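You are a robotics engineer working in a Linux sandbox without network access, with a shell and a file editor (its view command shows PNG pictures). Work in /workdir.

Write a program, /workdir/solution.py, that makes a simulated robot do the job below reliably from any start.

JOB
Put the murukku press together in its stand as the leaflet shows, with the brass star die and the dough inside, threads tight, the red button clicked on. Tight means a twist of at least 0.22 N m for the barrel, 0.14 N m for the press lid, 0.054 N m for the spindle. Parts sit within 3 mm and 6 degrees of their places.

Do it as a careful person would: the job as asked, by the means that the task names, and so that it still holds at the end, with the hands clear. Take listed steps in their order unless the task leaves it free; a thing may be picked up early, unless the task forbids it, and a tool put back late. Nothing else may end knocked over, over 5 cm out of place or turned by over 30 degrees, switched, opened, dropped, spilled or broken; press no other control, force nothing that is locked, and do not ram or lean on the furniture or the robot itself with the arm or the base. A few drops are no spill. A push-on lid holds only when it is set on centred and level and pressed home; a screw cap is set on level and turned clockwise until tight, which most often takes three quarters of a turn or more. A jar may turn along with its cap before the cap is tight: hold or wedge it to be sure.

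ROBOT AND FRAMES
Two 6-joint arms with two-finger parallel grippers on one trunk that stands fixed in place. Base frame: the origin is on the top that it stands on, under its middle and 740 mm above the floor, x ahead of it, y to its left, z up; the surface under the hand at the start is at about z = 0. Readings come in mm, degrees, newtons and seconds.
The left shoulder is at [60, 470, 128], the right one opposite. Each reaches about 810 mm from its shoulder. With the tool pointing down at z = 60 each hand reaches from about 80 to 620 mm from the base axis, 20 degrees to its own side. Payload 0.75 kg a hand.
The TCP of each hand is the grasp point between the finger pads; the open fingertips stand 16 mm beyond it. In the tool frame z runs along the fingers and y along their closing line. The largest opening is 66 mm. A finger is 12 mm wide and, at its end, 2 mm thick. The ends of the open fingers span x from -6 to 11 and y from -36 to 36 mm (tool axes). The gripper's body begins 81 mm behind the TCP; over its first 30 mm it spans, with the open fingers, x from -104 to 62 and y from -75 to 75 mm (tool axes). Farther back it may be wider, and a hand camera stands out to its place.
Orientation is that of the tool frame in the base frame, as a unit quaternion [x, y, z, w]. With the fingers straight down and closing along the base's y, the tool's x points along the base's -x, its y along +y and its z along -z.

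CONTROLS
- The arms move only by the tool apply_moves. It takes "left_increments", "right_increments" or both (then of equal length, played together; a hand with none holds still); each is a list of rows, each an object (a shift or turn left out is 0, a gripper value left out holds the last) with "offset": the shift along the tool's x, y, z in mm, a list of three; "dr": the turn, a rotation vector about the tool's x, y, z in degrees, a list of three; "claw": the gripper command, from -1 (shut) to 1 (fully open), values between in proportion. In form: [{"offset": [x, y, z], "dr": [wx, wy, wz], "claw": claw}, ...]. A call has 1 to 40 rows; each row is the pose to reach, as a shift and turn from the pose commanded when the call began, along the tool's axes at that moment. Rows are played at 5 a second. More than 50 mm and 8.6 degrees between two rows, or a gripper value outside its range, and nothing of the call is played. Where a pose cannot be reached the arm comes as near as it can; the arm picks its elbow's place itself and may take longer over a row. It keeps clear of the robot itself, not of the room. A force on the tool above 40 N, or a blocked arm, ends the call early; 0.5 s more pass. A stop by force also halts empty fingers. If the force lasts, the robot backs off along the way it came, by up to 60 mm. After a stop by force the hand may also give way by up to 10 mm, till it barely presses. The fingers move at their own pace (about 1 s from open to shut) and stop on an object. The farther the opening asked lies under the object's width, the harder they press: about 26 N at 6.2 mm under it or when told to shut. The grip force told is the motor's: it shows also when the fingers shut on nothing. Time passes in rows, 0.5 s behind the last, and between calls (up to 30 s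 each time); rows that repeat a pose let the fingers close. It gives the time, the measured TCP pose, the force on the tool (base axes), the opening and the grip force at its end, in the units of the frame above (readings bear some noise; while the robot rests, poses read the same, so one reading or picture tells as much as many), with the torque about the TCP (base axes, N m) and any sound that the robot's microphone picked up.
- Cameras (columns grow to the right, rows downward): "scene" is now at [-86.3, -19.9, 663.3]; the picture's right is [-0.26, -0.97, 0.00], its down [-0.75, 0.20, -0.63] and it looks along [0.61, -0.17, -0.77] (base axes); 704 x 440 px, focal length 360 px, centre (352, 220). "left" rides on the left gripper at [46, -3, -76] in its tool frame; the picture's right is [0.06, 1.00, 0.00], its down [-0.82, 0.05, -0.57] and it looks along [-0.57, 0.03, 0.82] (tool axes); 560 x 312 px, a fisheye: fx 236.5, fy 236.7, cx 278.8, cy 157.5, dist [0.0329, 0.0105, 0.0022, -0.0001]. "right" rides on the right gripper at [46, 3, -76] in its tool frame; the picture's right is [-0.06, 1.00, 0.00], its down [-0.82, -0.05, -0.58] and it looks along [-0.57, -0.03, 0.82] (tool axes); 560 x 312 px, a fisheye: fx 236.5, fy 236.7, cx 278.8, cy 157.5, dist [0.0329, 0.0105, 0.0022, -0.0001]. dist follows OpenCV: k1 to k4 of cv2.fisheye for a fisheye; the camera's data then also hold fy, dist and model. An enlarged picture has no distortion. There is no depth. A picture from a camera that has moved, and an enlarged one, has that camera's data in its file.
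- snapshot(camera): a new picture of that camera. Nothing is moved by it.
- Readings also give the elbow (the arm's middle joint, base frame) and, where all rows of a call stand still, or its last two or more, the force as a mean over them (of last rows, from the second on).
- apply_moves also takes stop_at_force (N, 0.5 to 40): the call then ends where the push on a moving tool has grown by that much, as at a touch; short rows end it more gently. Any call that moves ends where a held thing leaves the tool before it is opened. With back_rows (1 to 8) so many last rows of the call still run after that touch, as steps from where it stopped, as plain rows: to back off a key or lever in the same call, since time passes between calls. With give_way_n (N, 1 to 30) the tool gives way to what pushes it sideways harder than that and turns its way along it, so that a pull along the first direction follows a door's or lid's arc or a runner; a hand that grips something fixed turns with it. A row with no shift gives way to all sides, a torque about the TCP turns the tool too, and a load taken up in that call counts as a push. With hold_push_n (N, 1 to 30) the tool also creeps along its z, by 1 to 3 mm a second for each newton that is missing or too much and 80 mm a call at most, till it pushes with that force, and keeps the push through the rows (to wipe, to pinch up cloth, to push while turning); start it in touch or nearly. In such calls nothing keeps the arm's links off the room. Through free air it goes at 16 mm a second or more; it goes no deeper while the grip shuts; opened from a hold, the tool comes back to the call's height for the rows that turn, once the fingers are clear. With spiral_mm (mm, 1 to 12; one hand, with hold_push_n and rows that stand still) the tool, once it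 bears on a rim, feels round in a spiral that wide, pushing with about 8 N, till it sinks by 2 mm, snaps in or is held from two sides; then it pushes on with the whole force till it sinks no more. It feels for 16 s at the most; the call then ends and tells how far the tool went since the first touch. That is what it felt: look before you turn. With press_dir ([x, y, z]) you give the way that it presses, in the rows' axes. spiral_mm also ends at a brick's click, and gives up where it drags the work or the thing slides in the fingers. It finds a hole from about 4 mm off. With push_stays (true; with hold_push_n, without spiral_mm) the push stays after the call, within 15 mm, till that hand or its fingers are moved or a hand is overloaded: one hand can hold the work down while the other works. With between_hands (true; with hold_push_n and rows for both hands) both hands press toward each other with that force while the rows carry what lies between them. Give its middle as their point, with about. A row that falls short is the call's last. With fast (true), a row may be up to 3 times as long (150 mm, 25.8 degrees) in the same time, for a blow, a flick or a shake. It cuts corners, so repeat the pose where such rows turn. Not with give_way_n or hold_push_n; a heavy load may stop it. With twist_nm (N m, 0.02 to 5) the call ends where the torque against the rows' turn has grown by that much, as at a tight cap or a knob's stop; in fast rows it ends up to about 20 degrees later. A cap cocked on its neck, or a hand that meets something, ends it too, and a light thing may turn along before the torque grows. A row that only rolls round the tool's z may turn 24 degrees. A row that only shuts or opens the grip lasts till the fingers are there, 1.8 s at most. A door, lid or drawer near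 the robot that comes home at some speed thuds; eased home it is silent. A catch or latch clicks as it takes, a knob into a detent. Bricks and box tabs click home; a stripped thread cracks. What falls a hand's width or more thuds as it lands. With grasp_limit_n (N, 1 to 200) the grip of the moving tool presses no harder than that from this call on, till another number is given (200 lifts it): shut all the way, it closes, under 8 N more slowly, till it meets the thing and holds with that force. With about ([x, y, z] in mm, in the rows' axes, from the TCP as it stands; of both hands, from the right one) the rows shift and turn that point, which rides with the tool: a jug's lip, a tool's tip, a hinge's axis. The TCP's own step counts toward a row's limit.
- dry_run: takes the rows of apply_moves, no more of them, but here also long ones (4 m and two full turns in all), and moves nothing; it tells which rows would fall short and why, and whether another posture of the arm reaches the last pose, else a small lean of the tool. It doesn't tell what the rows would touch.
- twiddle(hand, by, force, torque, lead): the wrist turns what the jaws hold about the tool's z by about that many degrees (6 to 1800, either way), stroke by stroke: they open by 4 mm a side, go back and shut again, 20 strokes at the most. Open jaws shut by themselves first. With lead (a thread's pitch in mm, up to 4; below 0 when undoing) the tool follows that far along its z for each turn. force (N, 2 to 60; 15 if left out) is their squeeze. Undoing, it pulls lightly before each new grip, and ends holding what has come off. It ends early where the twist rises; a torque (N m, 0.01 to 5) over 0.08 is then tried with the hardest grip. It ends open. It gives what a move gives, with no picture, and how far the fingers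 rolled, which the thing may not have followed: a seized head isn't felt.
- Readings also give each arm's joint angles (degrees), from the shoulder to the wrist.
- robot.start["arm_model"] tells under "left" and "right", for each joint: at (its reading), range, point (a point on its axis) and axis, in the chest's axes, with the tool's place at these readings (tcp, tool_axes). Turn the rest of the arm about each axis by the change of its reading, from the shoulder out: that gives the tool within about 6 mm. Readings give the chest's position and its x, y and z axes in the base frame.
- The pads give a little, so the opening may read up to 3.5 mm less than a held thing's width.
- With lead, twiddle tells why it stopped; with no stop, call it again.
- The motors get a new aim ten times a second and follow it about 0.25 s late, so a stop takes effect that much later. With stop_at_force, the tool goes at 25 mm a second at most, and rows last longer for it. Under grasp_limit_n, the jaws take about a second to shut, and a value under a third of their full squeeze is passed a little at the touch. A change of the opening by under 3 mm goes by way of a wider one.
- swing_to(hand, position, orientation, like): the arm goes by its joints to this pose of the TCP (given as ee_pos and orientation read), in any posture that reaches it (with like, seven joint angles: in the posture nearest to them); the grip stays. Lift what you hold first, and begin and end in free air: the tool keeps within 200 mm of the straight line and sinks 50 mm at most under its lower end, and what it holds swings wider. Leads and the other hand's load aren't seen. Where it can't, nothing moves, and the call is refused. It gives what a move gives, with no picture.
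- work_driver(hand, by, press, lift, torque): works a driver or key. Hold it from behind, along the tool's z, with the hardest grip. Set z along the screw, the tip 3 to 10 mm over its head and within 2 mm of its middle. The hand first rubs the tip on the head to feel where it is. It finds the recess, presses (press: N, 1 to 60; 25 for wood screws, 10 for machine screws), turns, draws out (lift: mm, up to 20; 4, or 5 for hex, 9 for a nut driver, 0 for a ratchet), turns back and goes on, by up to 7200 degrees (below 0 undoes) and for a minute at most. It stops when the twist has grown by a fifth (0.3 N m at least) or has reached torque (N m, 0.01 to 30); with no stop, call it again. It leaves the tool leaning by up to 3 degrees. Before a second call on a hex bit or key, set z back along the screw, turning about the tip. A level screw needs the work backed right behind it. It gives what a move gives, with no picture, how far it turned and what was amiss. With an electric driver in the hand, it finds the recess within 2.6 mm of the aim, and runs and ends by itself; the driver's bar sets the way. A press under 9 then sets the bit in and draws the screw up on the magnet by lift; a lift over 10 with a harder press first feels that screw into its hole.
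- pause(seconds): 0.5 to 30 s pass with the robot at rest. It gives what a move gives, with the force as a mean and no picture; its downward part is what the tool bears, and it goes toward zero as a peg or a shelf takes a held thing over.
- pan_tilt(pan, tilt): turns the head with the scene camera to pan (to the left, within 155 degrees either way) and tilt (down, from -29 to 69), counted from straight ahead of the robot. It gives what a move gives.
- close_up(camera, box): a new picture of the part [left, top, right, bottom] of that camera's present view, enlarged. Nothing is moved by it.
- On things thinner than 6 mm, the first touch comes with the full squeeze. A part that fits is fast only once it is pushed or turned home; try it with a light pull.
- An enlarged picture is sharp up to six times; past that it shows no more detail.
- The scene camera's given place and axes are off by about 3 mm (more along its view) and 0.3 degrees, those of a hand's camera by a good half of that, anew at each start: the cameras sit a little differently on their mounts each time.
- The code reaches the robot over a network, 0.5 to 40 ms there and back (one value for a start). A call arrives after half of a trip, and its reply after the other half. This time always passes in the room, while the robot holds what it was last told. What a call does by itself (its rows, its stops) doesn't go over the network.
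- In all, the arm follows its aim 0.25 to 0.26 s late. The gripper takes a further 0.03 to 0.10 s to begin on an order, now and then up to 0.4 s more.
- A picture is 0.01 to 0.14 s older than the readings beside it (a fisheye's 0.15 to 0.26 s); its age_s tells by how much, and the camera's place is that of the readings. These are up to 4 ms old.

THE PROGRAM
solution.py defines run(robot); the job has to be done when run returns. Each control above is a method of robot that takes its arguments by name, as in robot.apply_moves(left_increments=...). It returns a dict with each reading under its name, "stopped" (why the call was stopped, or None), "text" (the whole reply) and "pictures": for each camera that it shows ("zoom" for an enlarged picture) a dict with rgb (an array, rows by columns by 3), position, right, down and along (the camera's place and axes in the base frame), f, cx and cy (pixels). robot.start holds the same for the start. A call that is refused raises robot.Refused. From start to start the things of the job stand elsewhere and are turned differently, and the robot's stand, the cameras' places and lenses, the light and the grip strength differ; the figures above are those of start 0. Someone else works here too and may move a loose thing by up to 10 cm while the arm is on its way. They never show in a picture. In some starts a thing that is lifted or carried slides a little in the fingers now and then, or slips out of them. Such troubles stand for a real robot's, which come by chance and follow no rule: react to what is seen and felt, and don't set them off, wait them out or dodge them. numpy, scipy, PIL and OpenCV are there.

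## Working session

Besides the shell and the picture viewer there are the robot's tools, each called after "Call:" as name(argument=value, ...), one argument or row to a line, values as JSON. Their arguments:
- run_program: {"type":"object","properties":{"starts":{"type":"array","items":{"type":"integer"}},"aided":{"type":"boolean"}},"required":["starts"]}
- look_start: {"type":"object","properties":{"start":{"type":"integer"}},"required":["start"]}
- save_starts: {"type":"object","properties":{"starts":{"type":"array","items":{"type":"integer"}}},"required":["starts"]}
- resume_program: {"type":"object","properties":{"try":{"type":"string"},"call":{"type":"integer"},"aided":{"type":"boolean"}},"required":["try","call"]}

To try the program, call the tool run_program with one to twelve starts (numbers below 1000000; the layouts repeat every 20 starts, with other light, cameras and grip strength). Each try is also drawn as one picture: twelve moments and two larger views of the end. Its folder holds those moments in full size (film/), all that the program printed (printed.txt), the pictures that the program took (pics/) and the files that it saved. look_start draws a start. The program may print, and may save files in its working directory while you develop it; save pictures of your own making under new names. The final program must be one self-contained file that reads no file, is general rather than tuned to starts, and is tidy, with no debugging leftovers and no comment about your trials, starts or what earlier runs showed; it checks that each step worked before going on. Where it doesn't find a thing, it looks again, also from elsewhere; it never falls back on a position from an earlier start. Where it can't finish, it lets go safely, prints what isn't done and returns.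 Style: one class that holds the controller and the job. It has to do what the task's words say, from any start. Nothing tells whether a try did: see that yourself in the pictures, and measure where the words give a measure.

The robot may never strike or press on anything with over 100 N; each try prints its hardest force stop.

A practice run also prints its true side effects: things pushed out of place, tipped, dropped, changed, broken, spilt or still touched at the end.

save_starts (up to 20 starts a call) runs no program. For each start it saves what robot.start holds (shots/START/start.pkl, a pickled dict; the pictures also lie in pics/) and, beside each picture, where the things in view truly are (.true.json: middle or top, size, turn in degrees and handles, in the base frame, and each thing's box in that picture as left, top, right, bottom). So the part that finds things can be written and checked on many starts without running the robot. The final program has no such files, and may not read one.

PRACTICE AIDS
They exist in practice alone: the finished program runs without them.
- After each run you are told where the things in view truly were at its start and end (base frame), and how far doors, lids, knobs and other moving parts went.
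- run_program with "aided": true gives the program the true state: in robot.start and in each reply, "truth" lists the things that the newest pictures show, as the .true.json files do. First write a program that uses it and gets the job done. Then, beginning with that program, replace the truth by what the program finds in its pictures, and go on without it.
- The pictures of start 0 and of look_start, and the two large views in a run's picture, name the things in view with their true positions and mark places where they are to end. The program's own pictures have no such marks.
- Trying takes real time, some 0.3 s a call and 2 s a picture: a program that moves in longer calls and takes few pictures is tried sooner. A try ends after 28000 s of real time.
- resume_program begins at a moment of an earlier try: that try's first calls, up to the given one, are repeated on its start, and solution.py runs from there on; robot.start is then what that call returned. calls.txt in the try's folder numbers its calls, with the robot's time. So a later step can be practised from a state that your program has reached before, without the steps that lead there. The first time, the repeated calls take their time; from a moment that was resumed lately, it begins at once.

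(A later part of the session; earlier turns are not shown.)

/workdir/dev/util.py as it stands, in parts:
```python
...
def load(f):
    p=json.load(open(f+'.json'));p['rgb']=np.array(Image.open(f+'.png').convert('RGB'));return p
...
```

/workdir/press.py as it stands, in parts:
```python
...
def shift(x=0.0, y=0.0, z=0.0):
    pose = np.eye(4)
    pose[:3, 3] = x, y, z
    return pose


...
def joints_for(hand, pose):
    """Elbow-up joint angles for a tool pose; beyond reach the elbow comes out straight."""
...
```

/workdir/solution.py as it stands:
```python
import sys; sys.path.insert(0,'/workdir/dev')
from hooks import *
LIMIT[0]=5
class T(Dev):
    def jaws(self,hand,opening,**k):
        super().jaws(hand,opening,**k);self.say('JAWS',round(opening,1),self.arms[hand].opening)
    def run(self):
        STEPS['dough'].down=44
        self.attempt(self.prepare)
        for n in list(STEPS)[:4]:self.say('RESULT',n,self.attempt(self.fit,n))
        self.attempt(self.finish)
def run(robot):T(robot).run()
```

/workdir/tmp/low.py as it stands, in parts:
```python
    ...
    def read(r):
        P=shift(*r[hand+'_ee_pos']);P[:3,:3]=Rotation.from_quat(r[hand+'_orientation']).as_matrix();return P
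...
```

```bash
cd /workdir && cp press.py solution.py; for s in 142 445 446; do echo == $s; grep -n -A200 "PLAN dough" runs/036_start$s/log.txt | cut -c1-220 | head -90; done
```

```text
== 142
40:c167 t226 v32 PLAN dough direct 3.92 right [58. 33. 55.  1. 53. -2.] pitch 40
41-c183 t253 v36 JAWS 0 37.0
42-c184 t255 v36 TROUBLE RuntimeError('the dough has slipped') ['fit:1717', 'put_in:1530', 'take:1431', 'move:748', 'play:774']
43-the dough has slipped
44-c184 t255 v36 recover [(None, 64.5), (None, 32.8)]
45-c185 t256 v36 JAWS 47.8 48.1
46-c195 t266 v37 survey cpu 26 stand [396.0 81.2 12.0] tilt -0.0,0.0 yaw 30 T[395.0, 80.0] z[12.0, 40.0] y-90 t0 | dough [ 382. -309.   12.] | piston [190.5 -7.1 8.8] tilt -28.3,-0.1 yaw -87 | lid [ 197. -155.   11.] | s
47:c195 t266 v37 PLAN dough direct 3.94 right [58. 33. 55.  1. 53. -2.] pitch 40
48-c201 t276 v38 look_round dough [325.6 -295.5 9.5] tilt 0.0,0.0 yaw -4 T[329.0, -299.0] z[12.0, 72.0] y-86 t0
49-c201 t276 v38 TROUBLE RuntimeError('the dough is not where it was') ['fit:1717', 'put_in:1530', 'take:1411']
50-the dough is not where it was
51-c201 t276 v38 recover [(None, 64.5), (None, 60.6)]
52-c202 t278 v38 JAWS 66 66.1
53:c203 t280 v38 PLAN dough direct 3.98 right [58. 33. 55.  1. 53. -2.] pitch 40
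54-c221 t297 v42 JAWS 0 36.5
55-c222 t298 v42 took F[-1.0, -1.0, -6.3] Mz-0.06 w36.5 [327.9 -299.5 47.1] tilt 0.0,0.5 yaw -4  dough:T[328.0, -300.0] z[44.0, 105.0] y-84 t0
56-c269 t345 v51 fed F[0.3, 2.4, 2.5] Mz-0.03 w36.5 [397.0 84.1 91.9] tilt 0.2,-1.4 yaw -50  dough:T[395.0, 81.0] z[91.0, 153.0] y-127 t2
57-c269 t345 v51 GAP dough 0.1
58-c271 t352 v51 JAWS 51.5 37.6
59-c272 t353 v51 JAWS 30.6 30.4
60-c274 t355 v51 JAWS 51.5 51.1
61-c279 t358 v52 CHECK dough (array([ 0.8, -1.5, -1.1]), np.float64(1.7)) T[395.0, 78.0] z[46.0, 106.0] y-124 t0
62-c279 t358 v52 RESULT dough True
63-c279 t358 v52 recover [(None, 64.5), (None, 51.1)]
64-c280 t360 v52 JAWS 66 66.0
== 445
40:c198 t238 v41 PLAN dough direct 1.41 left [49. 16. 75.  0. 70. -1.] pitch 20
41-c224 t261 v48 JAWS 0 36.8
42-c225 t262 v48 took F[-2.3, 7.4, -3.1] Mz0.04 w36.8 [218.5 -136.0 34.5] tilt 0.5,-0.5 yaw 0  dough:T[221.0, -138.0] z[34.0, 95.0] y59 t1
43-c314 t346 v66 fed F[4.5, -4.2, 7.8] Mz-0.06 w36.9 [393.8 83.4 148.5] tilt -0.6,0.4 yaw 20  dough:T[395.0, 81.0] z[150.0, 211.0] y80 t2
44-c314 t346 v66 TROUBLE RuntimeError('the barrel is not seen in its place') ['fit:1717', 'put_in:1543', 'feed:1460', 'aim:1451', 'held_miss:1441', 'look:1104']
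45-the barrel is not seen in its place
46-c314 t346 v66 recover [('dough', 36.9), (None, 66.0)]
47-c324 t359 v68 GAP dough 68.0
48-c326 t361 v68 JAWS 51.9 52.2
49:c330 t363 v69 PLAN dough direct 1.21 left [49. 24. 61.  0. 86. -0.] pitch 10
50-c342 t376 v72 JAWS 0 36.9
51-c343 t377 v72 took F[0.2, -0.4, -5.7] Mz-0.01 w36.9 [233.3 85.7 44.7] tilt 0.2,-0.4 yaw 0  dough:T[237.0, 83.0] z[47.0, 107.0] y59 t0
52-c347 t382 v73 TROUBLE RuntimeError('the barrel is not seen in its place') ['fit:1717', 'put_in:1537', 'bring:1437', 'look:1104']
53-the barrel is not seen in its place
54-c347 t382 v73 recover [('dough', 36.9), (None, 66.0)]
55-c357 t397 v75 GAP dough 66.6
56-c359 t399 v75 JAWS 51.9 51.9
57:c363 t401 v76 PLAN dough direct 1.20 left [49. 24. 61.  0. 86. -0.] pitch 10
58-c376 t414 v79 JAWS 0 36.7
59-c377 t415 v79 took F[-0.3, 0.0, -4.1] Mz0.07 w36.7 [230.9 84.5 45.3] tilt 0.1,-0.1 yaw -10  dough:T[235.0, 82.0] z[47.0, 107.0] y49 t0
60-c382 t422 v80 TROUBLE RuntimeError('the barrel is not seen in its place') ['fit:1717', 'put_in:1537', 'bring:1437', 'look:1104']
61-the barrel is not seen in its place
62-c382 t422 v80 recover [('dough', 36.7), (None, 66.0)]
63-c393 t436 v82 GAP dough 67.2
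64-c395 t438 v82 JAWS 51.7 52.1
65:c400 t442 v83 PLAN dough direct 1.20 left [49. 24. 61.  0. 86. -0.] pitch 10
66-c413 t454 v86 JAWS 0 36.6
67-c414 t455 v86 took F[0.4, 0.0, -5.0] Mz-0.04 w36.6 [230.1 81.6 45.0] tilt 0.1,-0.0 yaw -10  dough:T[234.0, 79.0] z[47.0, 107.0] y48 t0
68-c419 t462 v87 TROUBLE RuntimeError('the barrel is not seen in its place') ['fit:1717', 'put_in:1537', 'bring:1437', 'look:1104']
69-the barrel is not seen in its place
70-c419 t462 v87 recover [('dough', 36.6), (None, 66.0)]
71-c429 t476 v89 GAP dough 67.6
72-c431 t478 v89 JAWS 51.6 51.6
73:c436 t481 v90 PLAN dough direct 1.20 left [49. 24. 61.  0. 86. -0.] pitch 10
74-c449 t494 v93 JAWS 0 36.8
75-c450 t495 v93 took F[-0.5, 0.4, -5.6] Mz0.04 w36.8 [231.4 82.4 46.5] tilt 0.2,-0.3 yaw -10  dough:T[235.0, 79.0] z[48.0, 108.0] y47 t0
76-c454 t500 v94 TROUBLE RuntimeError('the barrel is not seen in its place') ['fit:1717', 'put_in:1537', 'bring:1437', 'look:1104']
77-the barrel is not seen in its place
78-c454 t500 v94 recover [('dough', 36.8), (None, 66.0)]
79-c463 t513 v96 GAP dough 68.4
80-c465 t515 v96 JAWS 51.8 51.7
81:c470 t518 v97 PLAN dough direct 1.20 left [49. 24. 61.  0. 86. -0.] pitch 10
82-c482 t530 v100 JAWS 0 37.0
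83-c483 t531 v100 took F[0.3, -0.4, -4.3] Mz-0.01 w37.0 [230.9 83.6 46.7] tilt 0.0,-0.1 yaw -10  dough:T[235.0, 81.0] z[48.0, 109.0] y46 t0
84-c487 t537 v101 TROUBLE RuntimeError('the barrel is not seen in its place') ['fit:1717', 'put_in:1537', 'bring:1437', 'look:1104']
85-the barrel is not seen in its place
86-c487 t537 v101 RESULT dough False
== 446
40:c215 t271 v38 PLAN dough direct 1.87 right [55. 29. 57.  3. 64. -5.] pitch 30
41-c223 t290 v39 look_round dough None T[521.0, -185.0] z[12.0, 72.0] y-132 t0
42-c223 t290 v39 TROUBLE RuntimeError('the dough is not where it was') ['fit:1717', 'put_in:1530', 'take:1411']
43-the dough is not where it was
44-c223 t290 v39 recover [(None, 63.9), (None, 60.1)]
45-c224 t291 v39 JAWS 66 66.3
46-c234 t299 v40 survey cpu 25 stand [394.7 28.0 12.0] tilt -0.0,0.0 yaw 30 T[395.0, 30.0] z[12.0, 40.0] y-90 t0 | dough [ 525. -188.   10.] | piston [201.5 21.0 5.0] tilt 2.7,0.2 yaw 122 | lid [226. -51.  12.] | spindle
47:c234 t299 v40 PLAN dough direct 1.84 right [55. 29. 57.  3. 64. -5.] pitch 30
48-c247 t316 v43 JAWS 0 36.8
49-c248 t317 v43 took F[-0.3, 0.1, -5.7] Mz-0.02 w36.8 [520.2 -186.5 42.9] tilt -0.1,0.1 yaw 1  dough:T[518.0, -184.0] z[44.0, 104.0] y-132 t0
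50-c283 t352 v52 fed F[-0.5, -0.1, 2.1] Mz-0.08 w36.7 [395.6 29.8 93.7] tilt -0.2,-1.2 yaw 30  dough:T[395.0, 30.0] z[93.0, 154.0] y-106 t1
51-c283 t352 v52 GAP dough -0.9
52-c285 t360 v52 JAWS 51.7 51.8
53-c289 t362 v53 CHECK dough (array([ 0.7,  0.2, -0.7]), np.float64(3.5)) T[396.0, 30.0] z[46.0, 106.0] y-106 t0
54-c289 t362 v53 RESULT dough True
55-c289 t362 v53 recover [(None, 63.9), (None, 51.8)]
56-c290 t363 v53 JAWS 66 65.8
```

View /workdir/runs/036_start445/film.png

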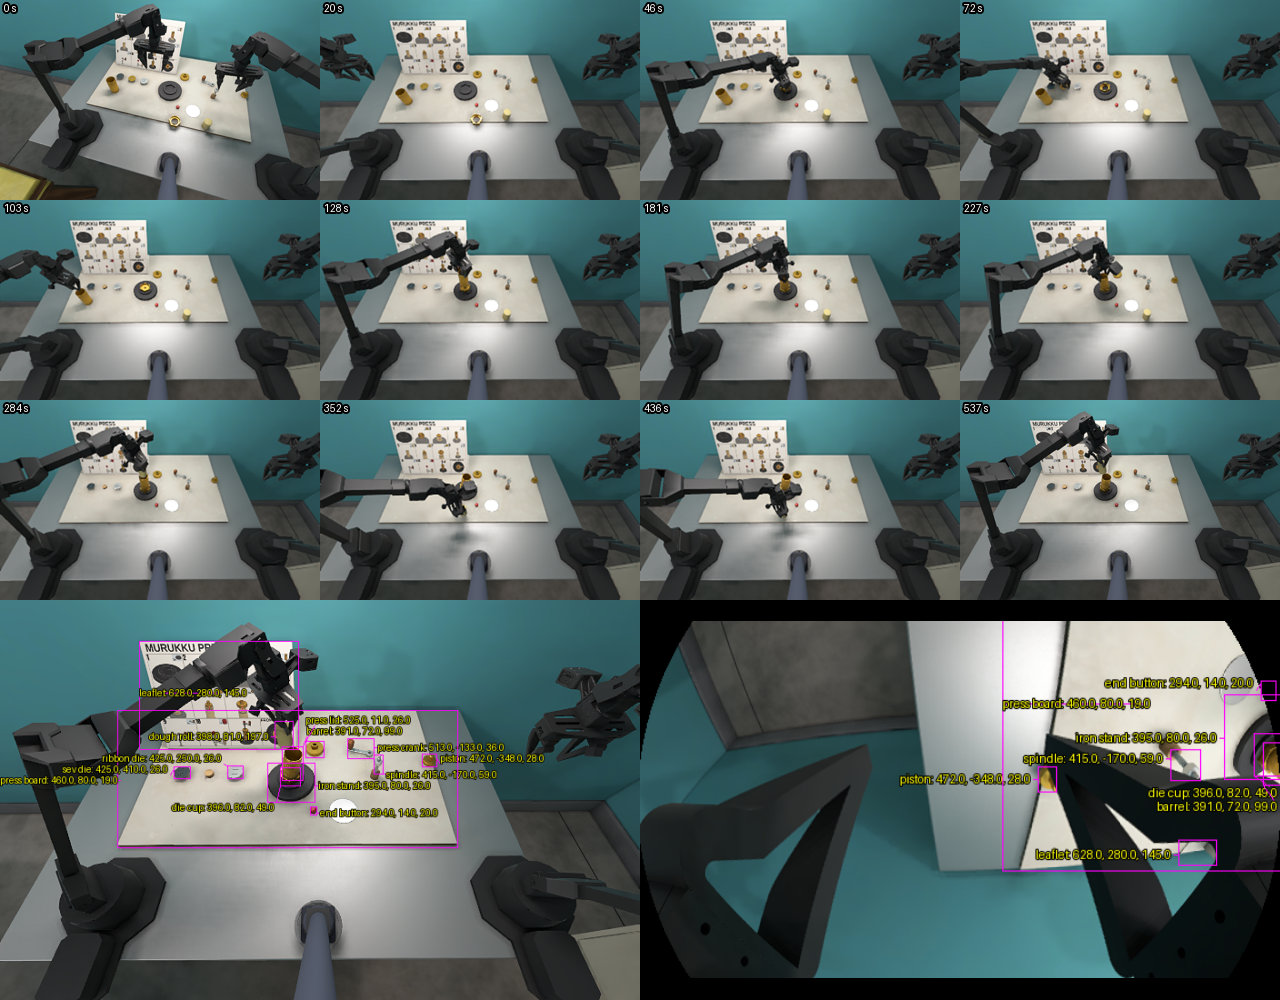

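```bash
cd /workdir && grep -n -A70 "^v48 " runs/036_start445/looks.txt | cut -c1-220 | head -60; git -C /workdir status 2>/dev/null | head -2; diff dev/press_v12.py dev/press_v14.py
```

```text
57:v48 c223 l dough dH [-0.   0.1  0.6] 0.1d dough:0.90/409 rest 0.99 [219.5 -137.4 12.7] tilt 0.1,-0.1 yaw 0 T[222.0, -140.0] z[12.0, 72.0] y58 t0 calm1:0.4
58-v49 c229 l barrel dH [0.2 1.2 0.1] 0.1d barrel:0.84/384 dough:0.97/365 rest 0.88 held [391.4 86.7 172.5] tilt 0.4,1.6 yaw 20 T[394.0, 83.0] z[173.0, 234.0] y79 t1 calm1:0.3
59-   aim
60-v50 c235 l barrel dH [ 0.2  0.3 -0.2] 0.1d barrel:0.96/349 dough:0.99/269 rest 0.83 held [392.3 85.6 146.0] tilt -0.1,0.1 yaw 20 T[395.0, 81.0] z[147.0, 207.0] y79 t0 calm2:1.0
61-    miss 0.9 0.1
62-v51 c238 l barrel dH [-0.8  0.3 -1.1] 0.3d barrel:0.98/369 dough:0.89/183 rest 0.79 held [397.1 81.9 97.7] tilt -2.2,1.7 yaw 20 T[398.0, 80.0] z[100.0, 160.0] y79 t0 calm1:0.2
63-    miss 5.8 51.7
64-   aim
65-v52 c243 l barrel dH [0.3 0.8 0.7] 0.1d barrel:0.94/342 dough:0.91/271 rest 0.85 held [390.9 87.7 147.9] tilt 2.2,-1.8 yaw 20 T[394.0, 82.0] z[148.0, 210.0] y79 t3 calm1:0.2
66-    miss 3.1 1.9
67-v53 c246 l barrel dH [-0.   0.2  0.1] 0.1d barrel:0.96/333 dough:0.97/271 rest 0.84 held [392.1 84.9 146.5] tilt -0.4,-0.1 yaw 20 T[394.0, 81.0] z[147.0, 208.0] y79 t1 calm1:0.3
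68-    miss 0.1 0.6
69-v54 c249 l barrel dH [-0.1  0.3 -0.8] 0.1d barrel:0.97/361 dough:0.91/184 rest 0.76 held [394.4 79.8 98.6] tilt -2.1,2.4 yaw 20 T[395.0, 77.0] z[100.0, 161.0] y79 t1 calm1:0.2
70-    miss 5.5 52.6
71-   aim
72-v55 c254 l barrel dH [0.1 0.7 0.5] 0.0d barrel:0.95/343 dough:0.97/269 rest 0.84 held [391.1 87.4 147.2] tilt 1.6,-1.7 yaw 20 T[394.0, 82.0] z[147.0, 209.0] y79 t2 calm1:0.2
73-    miss 2.7 1.2
74-v56 c259 l barrel dH [ 0.1  0.1 -0.1] 0.1d barrel:0.96/336 dough:0.97/272 rest 0.83 held [392.3 85.4 146.2] tilt -0.1,0.2 yaw 20 T[394.0, 81.0] z[147.0, 207.0] y79 t0 calm1:0.1
75-    miss 0.6 0.2
76-v57 c262 l barrel dH [0.3 1.2 0.1] 0.2d barrel:0.94/365 dough:0.90/186 rest 0.74 held [394.6 79.8 99.6] tilt -1.8,2.2 yaw 21 T[395.0, 77.0] z[101.0, 161.0] y80 t0 calm1:0.2
77-    miss 5.6 53.6
78-   aim
79-v58 c268 l barrel dH [ 0.1  0.2 -0.1] 0.1d barrel:0.95/344 dough:0.92/277 rest 0.83 held [390.3 87.1 146.6] tilt 2.7,-1.8 yaw 20 T[394.0, 82.0] z[146.0, 209.0] y79 t3 calm1:0.2
80-    miss 2.8 0.7
81-v59 c277 l barrel dH [-0.   0.2 -0.1] 0.2d barrel:0.96/305 dough:0.99/274 rest 0.88 held [393.1 82.2 149.8] tilt -1.5,1.0 yaw 20 T[394.0, 79.0] z[150.0, 211.0] y79 t1 calm2:2.5
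82-    miss 2.8 3.8
83-v60 c280 l barrel dH [-0.   0.8 -0.5] 0.2d barrel:0.98/361 dough:0.91/186 rest 0.76 held [394.8 79.8 98.8] tilt -1.8,2.0 yaw 20 T[395.0, 77.0] z[101.0, 161.0] y80 t0 calm1:0.2
84-    miss 5.7 52.8
85-   aim
86-v61 c285 l barrel dH [0.  0.6 0.4] 0.1d barrel:0.97/331 dough:0.93/277 rest 0.82 held [390.3 86.8 148.1] tilt 2.4,-1.5 yaw 21 T[394.0, 81.0] z[148.0, 210.0] y80 t3 calm2:0.5
87-    miss 2.7 2.2
88-v62 c295 l barrel dH [-0.   0.1 -0.1] 0.2d barrel:0.95/315 dough:0.98/276 rest 0.86 held [391.0 85.1 145.9] tilt -0.4,0.3 yaw 19 T[393.0, 81.0] z[146.0, 206.0] y79 t0 calm3:1.0
89-    miss 1.1 -0.1
90-v63 c298 l barrel dH [ 0.  -0.1  0.3] 0.1d barrel:0.98/358 dough:0.94/177 rest 0.79 held [396.5 80.4 96.3] tilt -1.8,1.4 yaw 21 T[396.0, 78.0] z[97.0, 158.0] y80 t1 calm1:0.1
91-    miss 6.2 50.3
92-   aim
93-v64 c302 l barrel dH [-0.1  0.9  0.2] 0.1d barrel:0.96/335 dough:0.99/278 rest 0.85 held [392.1 85.6 146.3] tilt -0.8,0.7 yaw 20 T[394.0, 81.0] z[147.0, 208.0] y80 t1 calm1:0.2
94-    miss 0.8 0.4
95-v65 c306 l barrel dH [-0.  -0.1 -0.1] 0.1d barrel:0.97/364 dough:0.95/182 rest 0.80 held [396.6 80.3 95.7] tilt -1.7,1.7 yaw 20 T[397.0, 78.0] z[97.0, 157.0] y80 t0 calm2:1.1
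96-    miss 6.4 49.7
97-   aim
98-v66 c314 l barrel dH [0. 0. 0.] 0.0d barrel:0.27/341 dough:0.93/273 rest 0.63 held [393.8 83.4 148.5] tilt -0.6,0.4 yaw 20 T[395.0, 81.0] z[150.0, 211.0] y80 t2 calm1:0.1
99-v67 c318 l None dH [-1.1 -1.1  1.2] 0.3d dough:0.92/97 rest 0.79 held [229.7 82.8 35.4] tilt 0.4,-1.4 yaw 1 T[234.0, 80.0] z[35.0, 96.0] y60 t2 calm1:0.4
100-v68 c322 l None dH [-0.6 -0.6  0.1] 0.2d dough:0.96/97 rest 0.81 held [231.6 83.8 15.5] tilt 0.2,-0.1 yaw -0 T[235.0, 82.0] z[16.0, 76.0] y59 t0 calm2:1.1
101-v69 c330 l dough dH [-0.2  0.3  0.4] 0.0d dough:0.96/512 rest 0.83 [233.0 83.2 10.5] tilt 0.0,-0.6 yaw 0 T[237.0, 81.0] z[12.0, 72.0] y59 t0 calm1:0.4
102-v70 c334 l dough dH [0.1 0.  0.1] 0.1d dough:1.00/514 rest 0.85 [233.6 84.0 9.6] tilt 0.1,-0.4 yaw 0 T[237.0, 81.0] z[12.0, 72.0] y59 t0 calm1:0.3
103-v71 c337 l dough dH [ 0.  -0.1 -0.6] 0.0d dough:1.00/426 rest 0.00 [233.6 84.0 9.6] tilt 0.1,-0.4 yaw 0 T[237.0, 81.0] z[12.0, 72.0] y59 t0 calm1:0.3
104-v72 c341 l dough dH [ 0.  -0.6 -0. ] 0.1d dough:0.93/413 rest 0.97 [233.6 84.0 9.6] tilt 0.1,-0.4 yaw 0 T[237.0, 81.0] z[12.0, 72.0] y59 t0 calm2:1.4
105-v73 c347 l barrel dH [0. 0. 0.] 0.0d barrel:0.30/438 dough:0.93/408 rest 0.71 held [390.3 83.9 165.9] tilt 0.7,0.2 yaw 10 T[394.0, 80.0] z[168.0, 228.0] y69 t1 calm1:0.1
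106-v74 c351 l None dH [-0.3 -0.6  1.2] 0.1d dough:0.91/103 rest 0.79 held [232.1 80.8 34.5] tilt -0.3,0.2 yaw -10 T[235.0, 79.0] z[35.0, 96.0] y49 t1 calm1:0.3
107-v75 c355 l None dH [-0.8 -0.7  0.3] 0.2d dough:0.91/103 rest 0.81 held [231.4 83.4 16.8] tilt -0.2,-0.0 yaw -10 T[235.0, 82.0] z[17.0, 78.0] y49 t0 calm2:1.0
108-v76 c363 l dough dH [0.  0.3 0.2] 0.1d dough:0.98/510 rest 0.79 [231.9 84.0 10.3] tilt 0.0,-0.5 yaw -10 T[236.0, 81.0] z[12.0, 72.0] y49 t0 calm1:0.4
109-v77 c367 l dough dH [ 0.1  0.5 -0.2] 0.1d dough:0.99/513 rest 0.83 [232.1 84.6 9.9] tilt -0.0,-0.2 yaw -10 T[236.0, 81.0] z[12.0, 72.0] y49 t0 calm1:0.4
110-v78 c371 l dough dH [ 0.   0.  -0.3] 0.0d dough:0.98/424 rest 0.00 [232.1 84.6 9.9] tilt -0.0,-0.2 yaw -10 T[236.0, 81.0] z[12.0, 72.0] y49 t0 calm2:0.9
111-v79 c375 l dough dH [-0.4  0.  -0.4] 0.1d dough:0.93/420 rest 0.97 [232.1 84.6 9.9] tilt -0.0,-0.2 yaw -10 T[236.0, 81.0] z[12.0, 72.0] y49 t0 calm2:0.7
112-v80 c382 l barrel dH [0. 0. 0.] 0.0d barrel:0.33/437 dough:0.94/398 rest 0.69 held [394.5 85.9 167.9] tilt 0.2,-0.0 yaw 11 T[398.0, 82.0] z[170.0, 230.0] y70 t0 calm2:0.7
113-v81 c387 l None dH [-0.4 -0.2  1.2] 0.2d dough:0.90/100 rest 0.77 held [231.7 82.3 35.4] tilt 0.0,-0.4 yaw -11 T[235.0, 80.0] z[36.0, 97.0] y48 t0 calm2:0.6
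114-v82 c391 l None dH [-0.9 -0.   0.6] 0.1d dough:0.90/101 rest 0.81 held [231.0 83.2 18.0] tilt 0.1,-0.1 yaw -10 T[235.0, 81.0] z[19.0, 79.0] y49 t0 calm2:0.6
115-v83 c400 l dough dH [ 0.3  0.3 -0. ] 0.0d dough:0.98/513 rest 0.80 [232.2 83.1 10.2] tilt 0.0,-0.4 yaw -10 T[236.0, 80.0] z[12.0, 72.0] y49 t0 calm2:1.1
116-v84 c404 l dough dH [-0.1 -0.  -0.3] 0.1d dough:0.99/516 rest 0.83 [232.1 83.0 9.7] tilt -0.1,-0.3 yaw -10 T[236.0, 80.0] z[12.0, 72.0] y49 t0 calm1:0.4
653,654c653,654
<     "dough": step("barrel", 34, 100, 55, 70, hold(52, 38), (90,), righting=hold(38, 38), squeeze=12, lean=15),
<     "piston": step("barrel", 94, 39, 15, 25, hold(24, 16), (20, 40, 120), ANY, 40, hold(5, 41), lean=10),
---
>     "dough": step("barrel", 34, 100, 66, 82, hold(52, 38), (90,), righting=hold(38, 38), squeeze=12, lean=15),
>     "piston": step("barrel", 94, 39, 20, 28, hold(24, 16), (20, 40, 120), ANY, 40, hold(5, 41), lean=10),
1470c1470,1473
<         """Open the fingers and draw back; a held part is taken to land at that height."""
---
>         """Open the fingers and draw back; a held part is taken to land at that height.
> 
>         Fingers that do not open are braced inside something, and would lift it: they are eased off and raised first.
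>         """
1478,1479c1481,1487
<         arm.held = None
<         self.jaws(hand, min(arm.opening + 15, 66))
---
>         arm.held, opening = None, min(arm.opening + 15, 66)
>         for _ in range(4):
>             self.jaws(hand, opening)
>             if arm.opening > opening - 5:
>                 break
>             self.jaws(hand, arm.opening - 7)
>             self.move(hand, self.leaned(hand, shift(0, 0, 12) @ self.pose(hand), PINCH), speed=8)
```

```bash
cd /workdir && cat > dev/mo.py <<'E'
import sys,pickle; sys.path.insert(0,'/workdir')
from press import *
np.set_printoptions(precision=2,suppress=True,linewidth=220)
run,hand,a,b=sys.argv[1],sys.argv[2],int(sys.argv[3]),int(sys.argv[4])
r,s=run.split('_');M=pickle.load(open(f'runs/{r}_start{s}/motion.pkl','rb'))
for n,k,kw,rep,short,pl in M:
    if a<=n<=b:
        P=shift(*rep[hand+'_ee_pos']);P[:3,:3]=Rotation.from_quat(rep[hand+'_orientation']).as_matrix();j=joints_for(hand,P)
        print(n,k[:5],len(kw.get(hand+'_increments',[])),'pos',rep[hand+'_ee_pos'],'j',j,'F',rep[hand+'_wrist_force'],*(['goal-j',pl['steps'][-1]-j,'slack0',pl['slack'],pl['touch']] if pl else []))
E
python dev/mo.py 036_445 left 196 266
```

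```text
Traceback (most recent call last):
  File "/workdir/dev/mo.py", line 5, in <module>
    r,s=run.split('_');M=pickle.load(open(f'runs/{r}_start{s}/motion.pkl','rb'))
                                     ~~~~^^^^^^^^^^^^^^^^^^^^^^^^^^^^^^^^^^^^^^
FileNotFoundError: [Errno 2] No such file or directory: 'runs/036_start445/motion.pkl'
```

```bash
cd /workdir && python - <<'E'
import re
t=open('runs/036_start445/replies.txt').read()
for blk in re.split(r'\n(?=\d+ [a-z_]+ \{)',t):
    n=int(blk.split()[0])
    if 198<=n<=266:
        g=lambda k:(re.findall(k+r': (.*)',blk) or [''])[0]
        print(blk.split('\n')[0][:60].ljust(60),g('left_ee_pos'),g('left_joint angles'),g('left_wrist_force'),g('left_torque'))
E
ls runs/036_start445 | grep -v '^v'; head -5 runs/036_start445/calls.txt
```

```text
199 apply_moves {'left_increments': 15} time: 242.1          [216.6, -130.3, 116.5] [77.4, 44.3, 0.0, 45.3, -6.5, 70.6, 7.9] [2.0, -7.6, 2.1] [0.1, 0.04, -0.04]
200 pause {'seconds': 0.5} time: 243.1                       [216.3, -130.2, 115.7] [77.4, 44.3, 0.0, 45.4, -6.5, 70.5, 7.9] [1.7, -8.5, 1.6] [0.1, 0.07, -0.06]
201 pause {'seconds': 0.5} time: 244.1                       [216.3, -130.2, 115.6] [77.4, 44.3, 0.0, 45.4, -6.5, 70.5, 7.9] [1.4, -7.3, 2.1] [0.09, -0.02, -0.09]
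204 apply_moves {'left_increments': 2} time: 245.4           [216.3, -137.8, 100.8] [77.4, 45.6, 0.0, 46.0, -6.0, 67.5, 8.0] [-1.7, 6.8, -0.1] [0.09, -0.04, 0.03]
205 pause {'seconds': 0.5} time: 246.4                       [216.2, -138.1, 100.3] [77.4, 45.7, 0.0, 46.0, -6.0, 67.3, 8.0] [-0.2, 3.5, 0.4] [0.1, -0.04, 0.0]
206 pause {'seconds': 0.5} time: 247.4                       [216.1, -138.1, 100.1] [77.4, 45.7, 0.0, 46.0, -6.0, 67.3, 8.0] [-0.3, 3.7, 1.4] [0.11, 0.0, 0.01]
208 apply_moves {'left_increments': 4} time: 248.9           [216.3, -149.8, 77.6] [77.4, 49.1, 0.0, 44.1, -5.4, 65.1, 8.0] [-3.1, 14.9, -0.7] [0.1, 0.02, 0.02]
209 pause {'seconds': 0.5} time: 249.9                       [216.3, -150.0, 77.7] [77.4, 49.2, 0.0, 44.0, -5.4, 65.1, 8.0] [-2.6, 13.4, -0.6] [0.09, 0.04, 0.03]
211 apply_moves {'left_increments': 1} time: 251.0           [219.2, -147.3, 72.3] [77.3, 49.3, 0.0, 44.6, -6.2, 65.1, 8.0] [-0.9, 3.4, 1.4] [-0.07, -0.05, -0.05]
212 pause {'seconds': 0.5} time: 252.0                       [219.4, -146.1, 71.4] [77.2, 49.4, 0.0, 44.6, -6.0, 65.5, 7.9] [-2.4, 11.2, 0.0] [-0.05, -0.06, 0.0]
213 pause {'seconds': 0.5} time: 253.1                       [219.5, -146.1, 71.4] [77.2, 49.4, 0.0, 44.6, -6.0, 65.5, 7.9] [-3.1, 11.0, -0.1] [-0.05, -0.02, 0.01]
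215 apply_moves {'left_increments': 1} time: 254.0           [220.1, -149.6, 77.3] [77.2, 49.7, 0.0, 43.0, -6.0, 66.0, 8.0] [-3.5, 14.7, -1.2] [-0.1, -0.01, -0.06]
216 pause {'seconds': 0.5} time: 255.0                       [219.9, -149.8, 77.3] [77.2, 49.7, 0.0, 42.9, -6.0, 66.0, 8.0] [-2.3, 14.2, -1.6] [-0.05, 0.02, -0.06]
218 apply_moves {'left_increments': 1} time: 255.9           [218.1, -149.6, 75.5] [77.3, 49.7, 0.0, 43.3, -5.5, 65.9, 7.9] [2.6, -7.3, -0.6] [-0.08, -0.05, 0.06]
219 pause {'seconds': 0.5} time: 256.9                       [218.0, -149.5, 75.6] [77.3, 49.7, 0.0, 43.3, -5.5, 65.9, 7.9] [1.2, -6.4, -1.3] [-0.09, -0.06, 0.05]
221 apply_moves {'left_increments': 1} time: 257.8           [218.0, -146.1, 67.5] [77.3, 49.4, 0.0, 45.2, -5.8, 64.9, 7.9] [4.3, -16.5, -1.0] [0.09, 0.05, 0.04]
222 pause {'seconds': 0.5} time: 258.8                       [218.0, -146.1, 67.9] [77.3, 49.4, 0.0, 45.3, -5.9, 64.8, 7.9] [4.1, -17.4, -0.4] [0.06, 0.05, 0.04]
224 apply_moves {'left_increments': 1, 'grasp_limit_n': 12}  [217.8, -144.7, 69.6] [77.3, 49.3, 0.0, 44.9, -5.8, 65.7, 7.9] [-1.4, 7.7, 0.1] [-0.07, -0.05, 0.07]
225 apply_moves {'left_increments': 3} time: 262.5           [216.8, -143.9, 92.2] [77.3, 49.3, 0.0, 40.5, -5.5, 70.6, 7.9] [-2.3, 7.4, -3.1] [-0.03, -0.05, 0.04]
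226 apply_moves {'left_increments': 23} time: 267.7          [392.1, 79.7, 232.1] [50.4, 16.1, 0.0, 70.4, -2.2, 72.3, 0.8] [5.2, -7.8, 0.5] [-0.1, 0.03, 0.06]
227 pause {'seconds': 0.5} time: 268.7                       [392.1, 80.0, 232.2] [50.4, 16.1, 0.0, 70.4, -2.3, 72.3, 0.8] [3.9, -5.5, -0.4] [-0.14, 0.0, 0.07]
230 apply_moves {'left_increments': 4} time: 270.8           [392.9, 76.9, 206.8] [51.2, 17.2, 0.0, 73.5, -4.1, 69.0, 1.9] [0.9, -0.8, 3.3] [0.11, 0.06, -0.06]
231 apply_moves {'left_increments': 1} time: 271.5           [391.4, 75.4, 204.8] [51.3, 17.3, 0.0, 73.7, -3.8, 68.8, 2.0] [-0.4, 1.2, 1.4] [-0.03, -0.03, -0.05]
232 apply_moves {'left_increments': 1} time: 272.2           [392.1, 76.8, 205.2] [51.2, 17.3, 0.0, 73.6, -3.9, 69.1, 1.8] [0.5, -0.5, -4.4] [-0.1, -0.02, 0.06]
233 pause {'seconds': 0.5} time: 273.2                       [392.2, 76.9, 205.8] [51.2, 17.3, 0.0, 73.5, -3.9, 69.1, 1.8] [0.3, -0.4, -4.3] [-0.1, -0.03, 0.07]
234 pause {'seconds': 0.5} time: 274.3                       [392.3, 76.9, 206.2] [51.2, 17.2, 0.0, 73.5, -3.9, 69.1, 1.8] [0.3, -0.4, -3.4] [-0.1, -0.06, 0.05]
236 apply_moves {'left_increments': 7} time: 276.6           [394.8, 74.9, 159.6] [51.1, 18.2, 0.0, 81.2, -4.3, 59.7, 1.9] [0.9, -0.4, 11.6] [0.31, 0.12, 0.1]
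237 pause {'seconds': 0.5} time: 277.6                       [394.9, 74.7, 159.6] [51.2, 18.2, 0.0, 81.3, -4.3, 59.5, 1.9] [1.4, 0.0, 13.5] [0.3, 0.1, 0.08]
239 apply_moves {'left_increments': 7} time: 279.9           [393.8, 77.6, 207.0] [51.0, 18.6, 0.0, 70.8, -3.7, 72.3, 1.8] [-6.9, 7.0, -3.7] [-0.03, -0.06, 0.0]
240 apply_moves {'left_increments': 1} time: 280.6           [393.7, 77.0, 207.9] [51.0, 18.6, 0.0, 70.7, -3.6, 72.2, 1.7] [6.7, -8.8, 1.3] [0.07, 0.01, 0.06]
241 apply_moves {'left_increments': 1} time: 281.3           [393.2, 77.5, 207.8] [51.0, 18.4, 0.0, 70.9, -3.6, 72.1, 1.7] [6.8, -9.3, 2.3] [0.11, 0.0, 0.12]
242 pause {'seconds': 0.5} time: 282.3                       [393.2, 77.3, 207.9] [51.0, 18.4, 0.0, 71.0, -3.6, 72.1, 1.7] [6.4, -8.2, 0.7] [0.02, -0.02, 0.08]
244 apply_moves {'left_increments': 2} time: 283.6           [391.5, 76.1, 206.8] [51.5, 16.4, 0.0, 74.9, -4.4, 67.3, 2.0] [7.9, -6.7, 3.3] [0.08, 0.02, -0.08]
245 pause {'seconds': 0.5} time: 284.6                       [391.4, 76.2, 206.6] [51.5, 16.3, 0.0, 75.1, -4.4, 67.2, 2.0] [7.1, -7.9, 1.2] [0.09, 0.08, -0.08]
247 apply_moves {'left_increments': 7} time: 286.9           [391.6, 73.2, 160.0] [51.4, 17.4, 0.0, 82.6, -4.1, 58.0, 2.4] [0.1, -1.1, 12.4] [0.13, 0.34, -0.16]
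248 pause {'seconds': 0.5} time: 287.9                       [391.5, 73.3, 159.9] [51.4, 17.3, 0.0, 82.7, -4.1, 57.9, 2.4] [0.7, -0.9, 11.3] [0.14, 0.31, -0.14]
250 apply_moves {'left_increments': 6} time: 289.9           [391.4, 76.9, 205.8] [51.2, 18.1, 0.0, 71.9, -3.7, 71.3, 1.6] [-6.9, 7.7, -3.8] [-0.05, -0.05, 0.1]
251 apply_moves {'left_increments': 1} time: 290.6           [392.5, 76.0, 208.8] [51.2, 18.1, 0.0, 71.4, -3.6, 71.3, 1.6] [0.8, -1.8, -2.5] [0.11, 0.04, -0.03]
252 apply_moves {'left_increments': 1} time: 291.4           [393.0, 77.1, 207.3] [51.1, 18.1, 0.0, 71.7, -3.7, 71.2, 1.7] [6.8, -8.5, 2.2] [0.07, 0.08, -0.03]
253 pause {'seconds': 0.5} time: 292.4                       [392.9, 77.2, 207.2] [51.1, 18.1, 0.0, 71.7, -3.8, 71.2, 1.7] [5.8, -7.5, 1.6] [0.07, 0.09, -0.04]
255 apply_moves {'left_increments': 2} time: 293.6           [393.1, 77.2, 207.0] [51.1, 16.5, 0.0, 74.6, -3.9, 67.6, 2.0] [7.0, -8.1, 1.0] [0.11, 0.02, -0.08]
256 apply_moves {'left_increments': 1} time: 294.3           [392.6, 77.3, 206.2] [51.1, 16.4, 0.0, 75.0, -3.9, 67.3, 2.0] [7.7, -8.4, 1.1] [0.17, -0.02, -0.07]
257 apply_moves {'left_increments': 1} time: 295.0           [392.2, 77.0, 206.2] [51.2, 16.4, 0.0, 75.0, -3.9, 67.3, 2.1] [5.5, -6.6, -0.2] [0.12, -0.01, -0.04]
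258 pause {'seconds': 0.5} time: 296.1                       [392.1, 77.0, 206.2] [51.2, 16.4, 0.0, 75.0, -3.9, 67.3, 2.1] [5.5, -5.3, 1.2] [0.05, -0.03, -0.08]
260 apply_moves {'left_increments': 7} time: 298.3           [391.5, 72.3, 160.1] [51.5, 17.3, 0.0, 82.7, -4.2, 57.6, 2.8] [0.1, -0.2, 12.2] [0.12, 0.35, -0.09]
261 pause {'seconds': 0.5} time: 299.3                       [391.5, 72.1, 160.0] [51.5, 17.3, 0.0, 82.7, -4.2, 57.6, 2.9] [-0.5, 0.6, 11.7] [0.14, 0.33, -0.12]
263 apply_moves {'left_increments': 6} time: 301.4           [391.3, 75.5, 205.5] [51.4, 17.6, 0.0, 72.9, -3.8, 69.8, 2.3] [-6.9, 7.1, -4.3] [-0.08, -0.03, 0.03]
264 apply_moves {'left_increments': 1} time: 302.1           [391.5, 75.5, 205.8] [51.4, 17.8, 0.0, 72.6, -3.9, 70.1, 2.3] [-3.9, 4.8, -3.6] [-0.07, -0.02, 0.06]
265 apply_moves {'left_increments': 1} time: 302.9           [390.3, 77.0, 205.3] [51.2, 17.8, 0.0, 72.6, -3.5, 70.7, 1.5] [3.3, -4.6, -2.2] [-0.04, -0.04, 0.06]
266 apply_moves {'left_increments': 1} time: 303.6           [392.1, 76.8, 206.5] [51.1, 17.7, 0.0, 72.6, -3.6, 70.2, 1.5] [4.8, -7.0, -0.2] [0.15, 0.01, -0.05]
calls.txt
film
film.png
log.txt
looks.txt
pics
printed.txt
replies.txt
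solution.py
1 7.0 s apply_moves
2 7.0 s close_up
3 13.1 s apply_moves
4 13.1 s close_up
5 14.4 s pan_tilt
```

```bash
cd /workdir && cmp press.py solution.py && cmp press.py dev/press_v14.py
```

```text
(no output)
```

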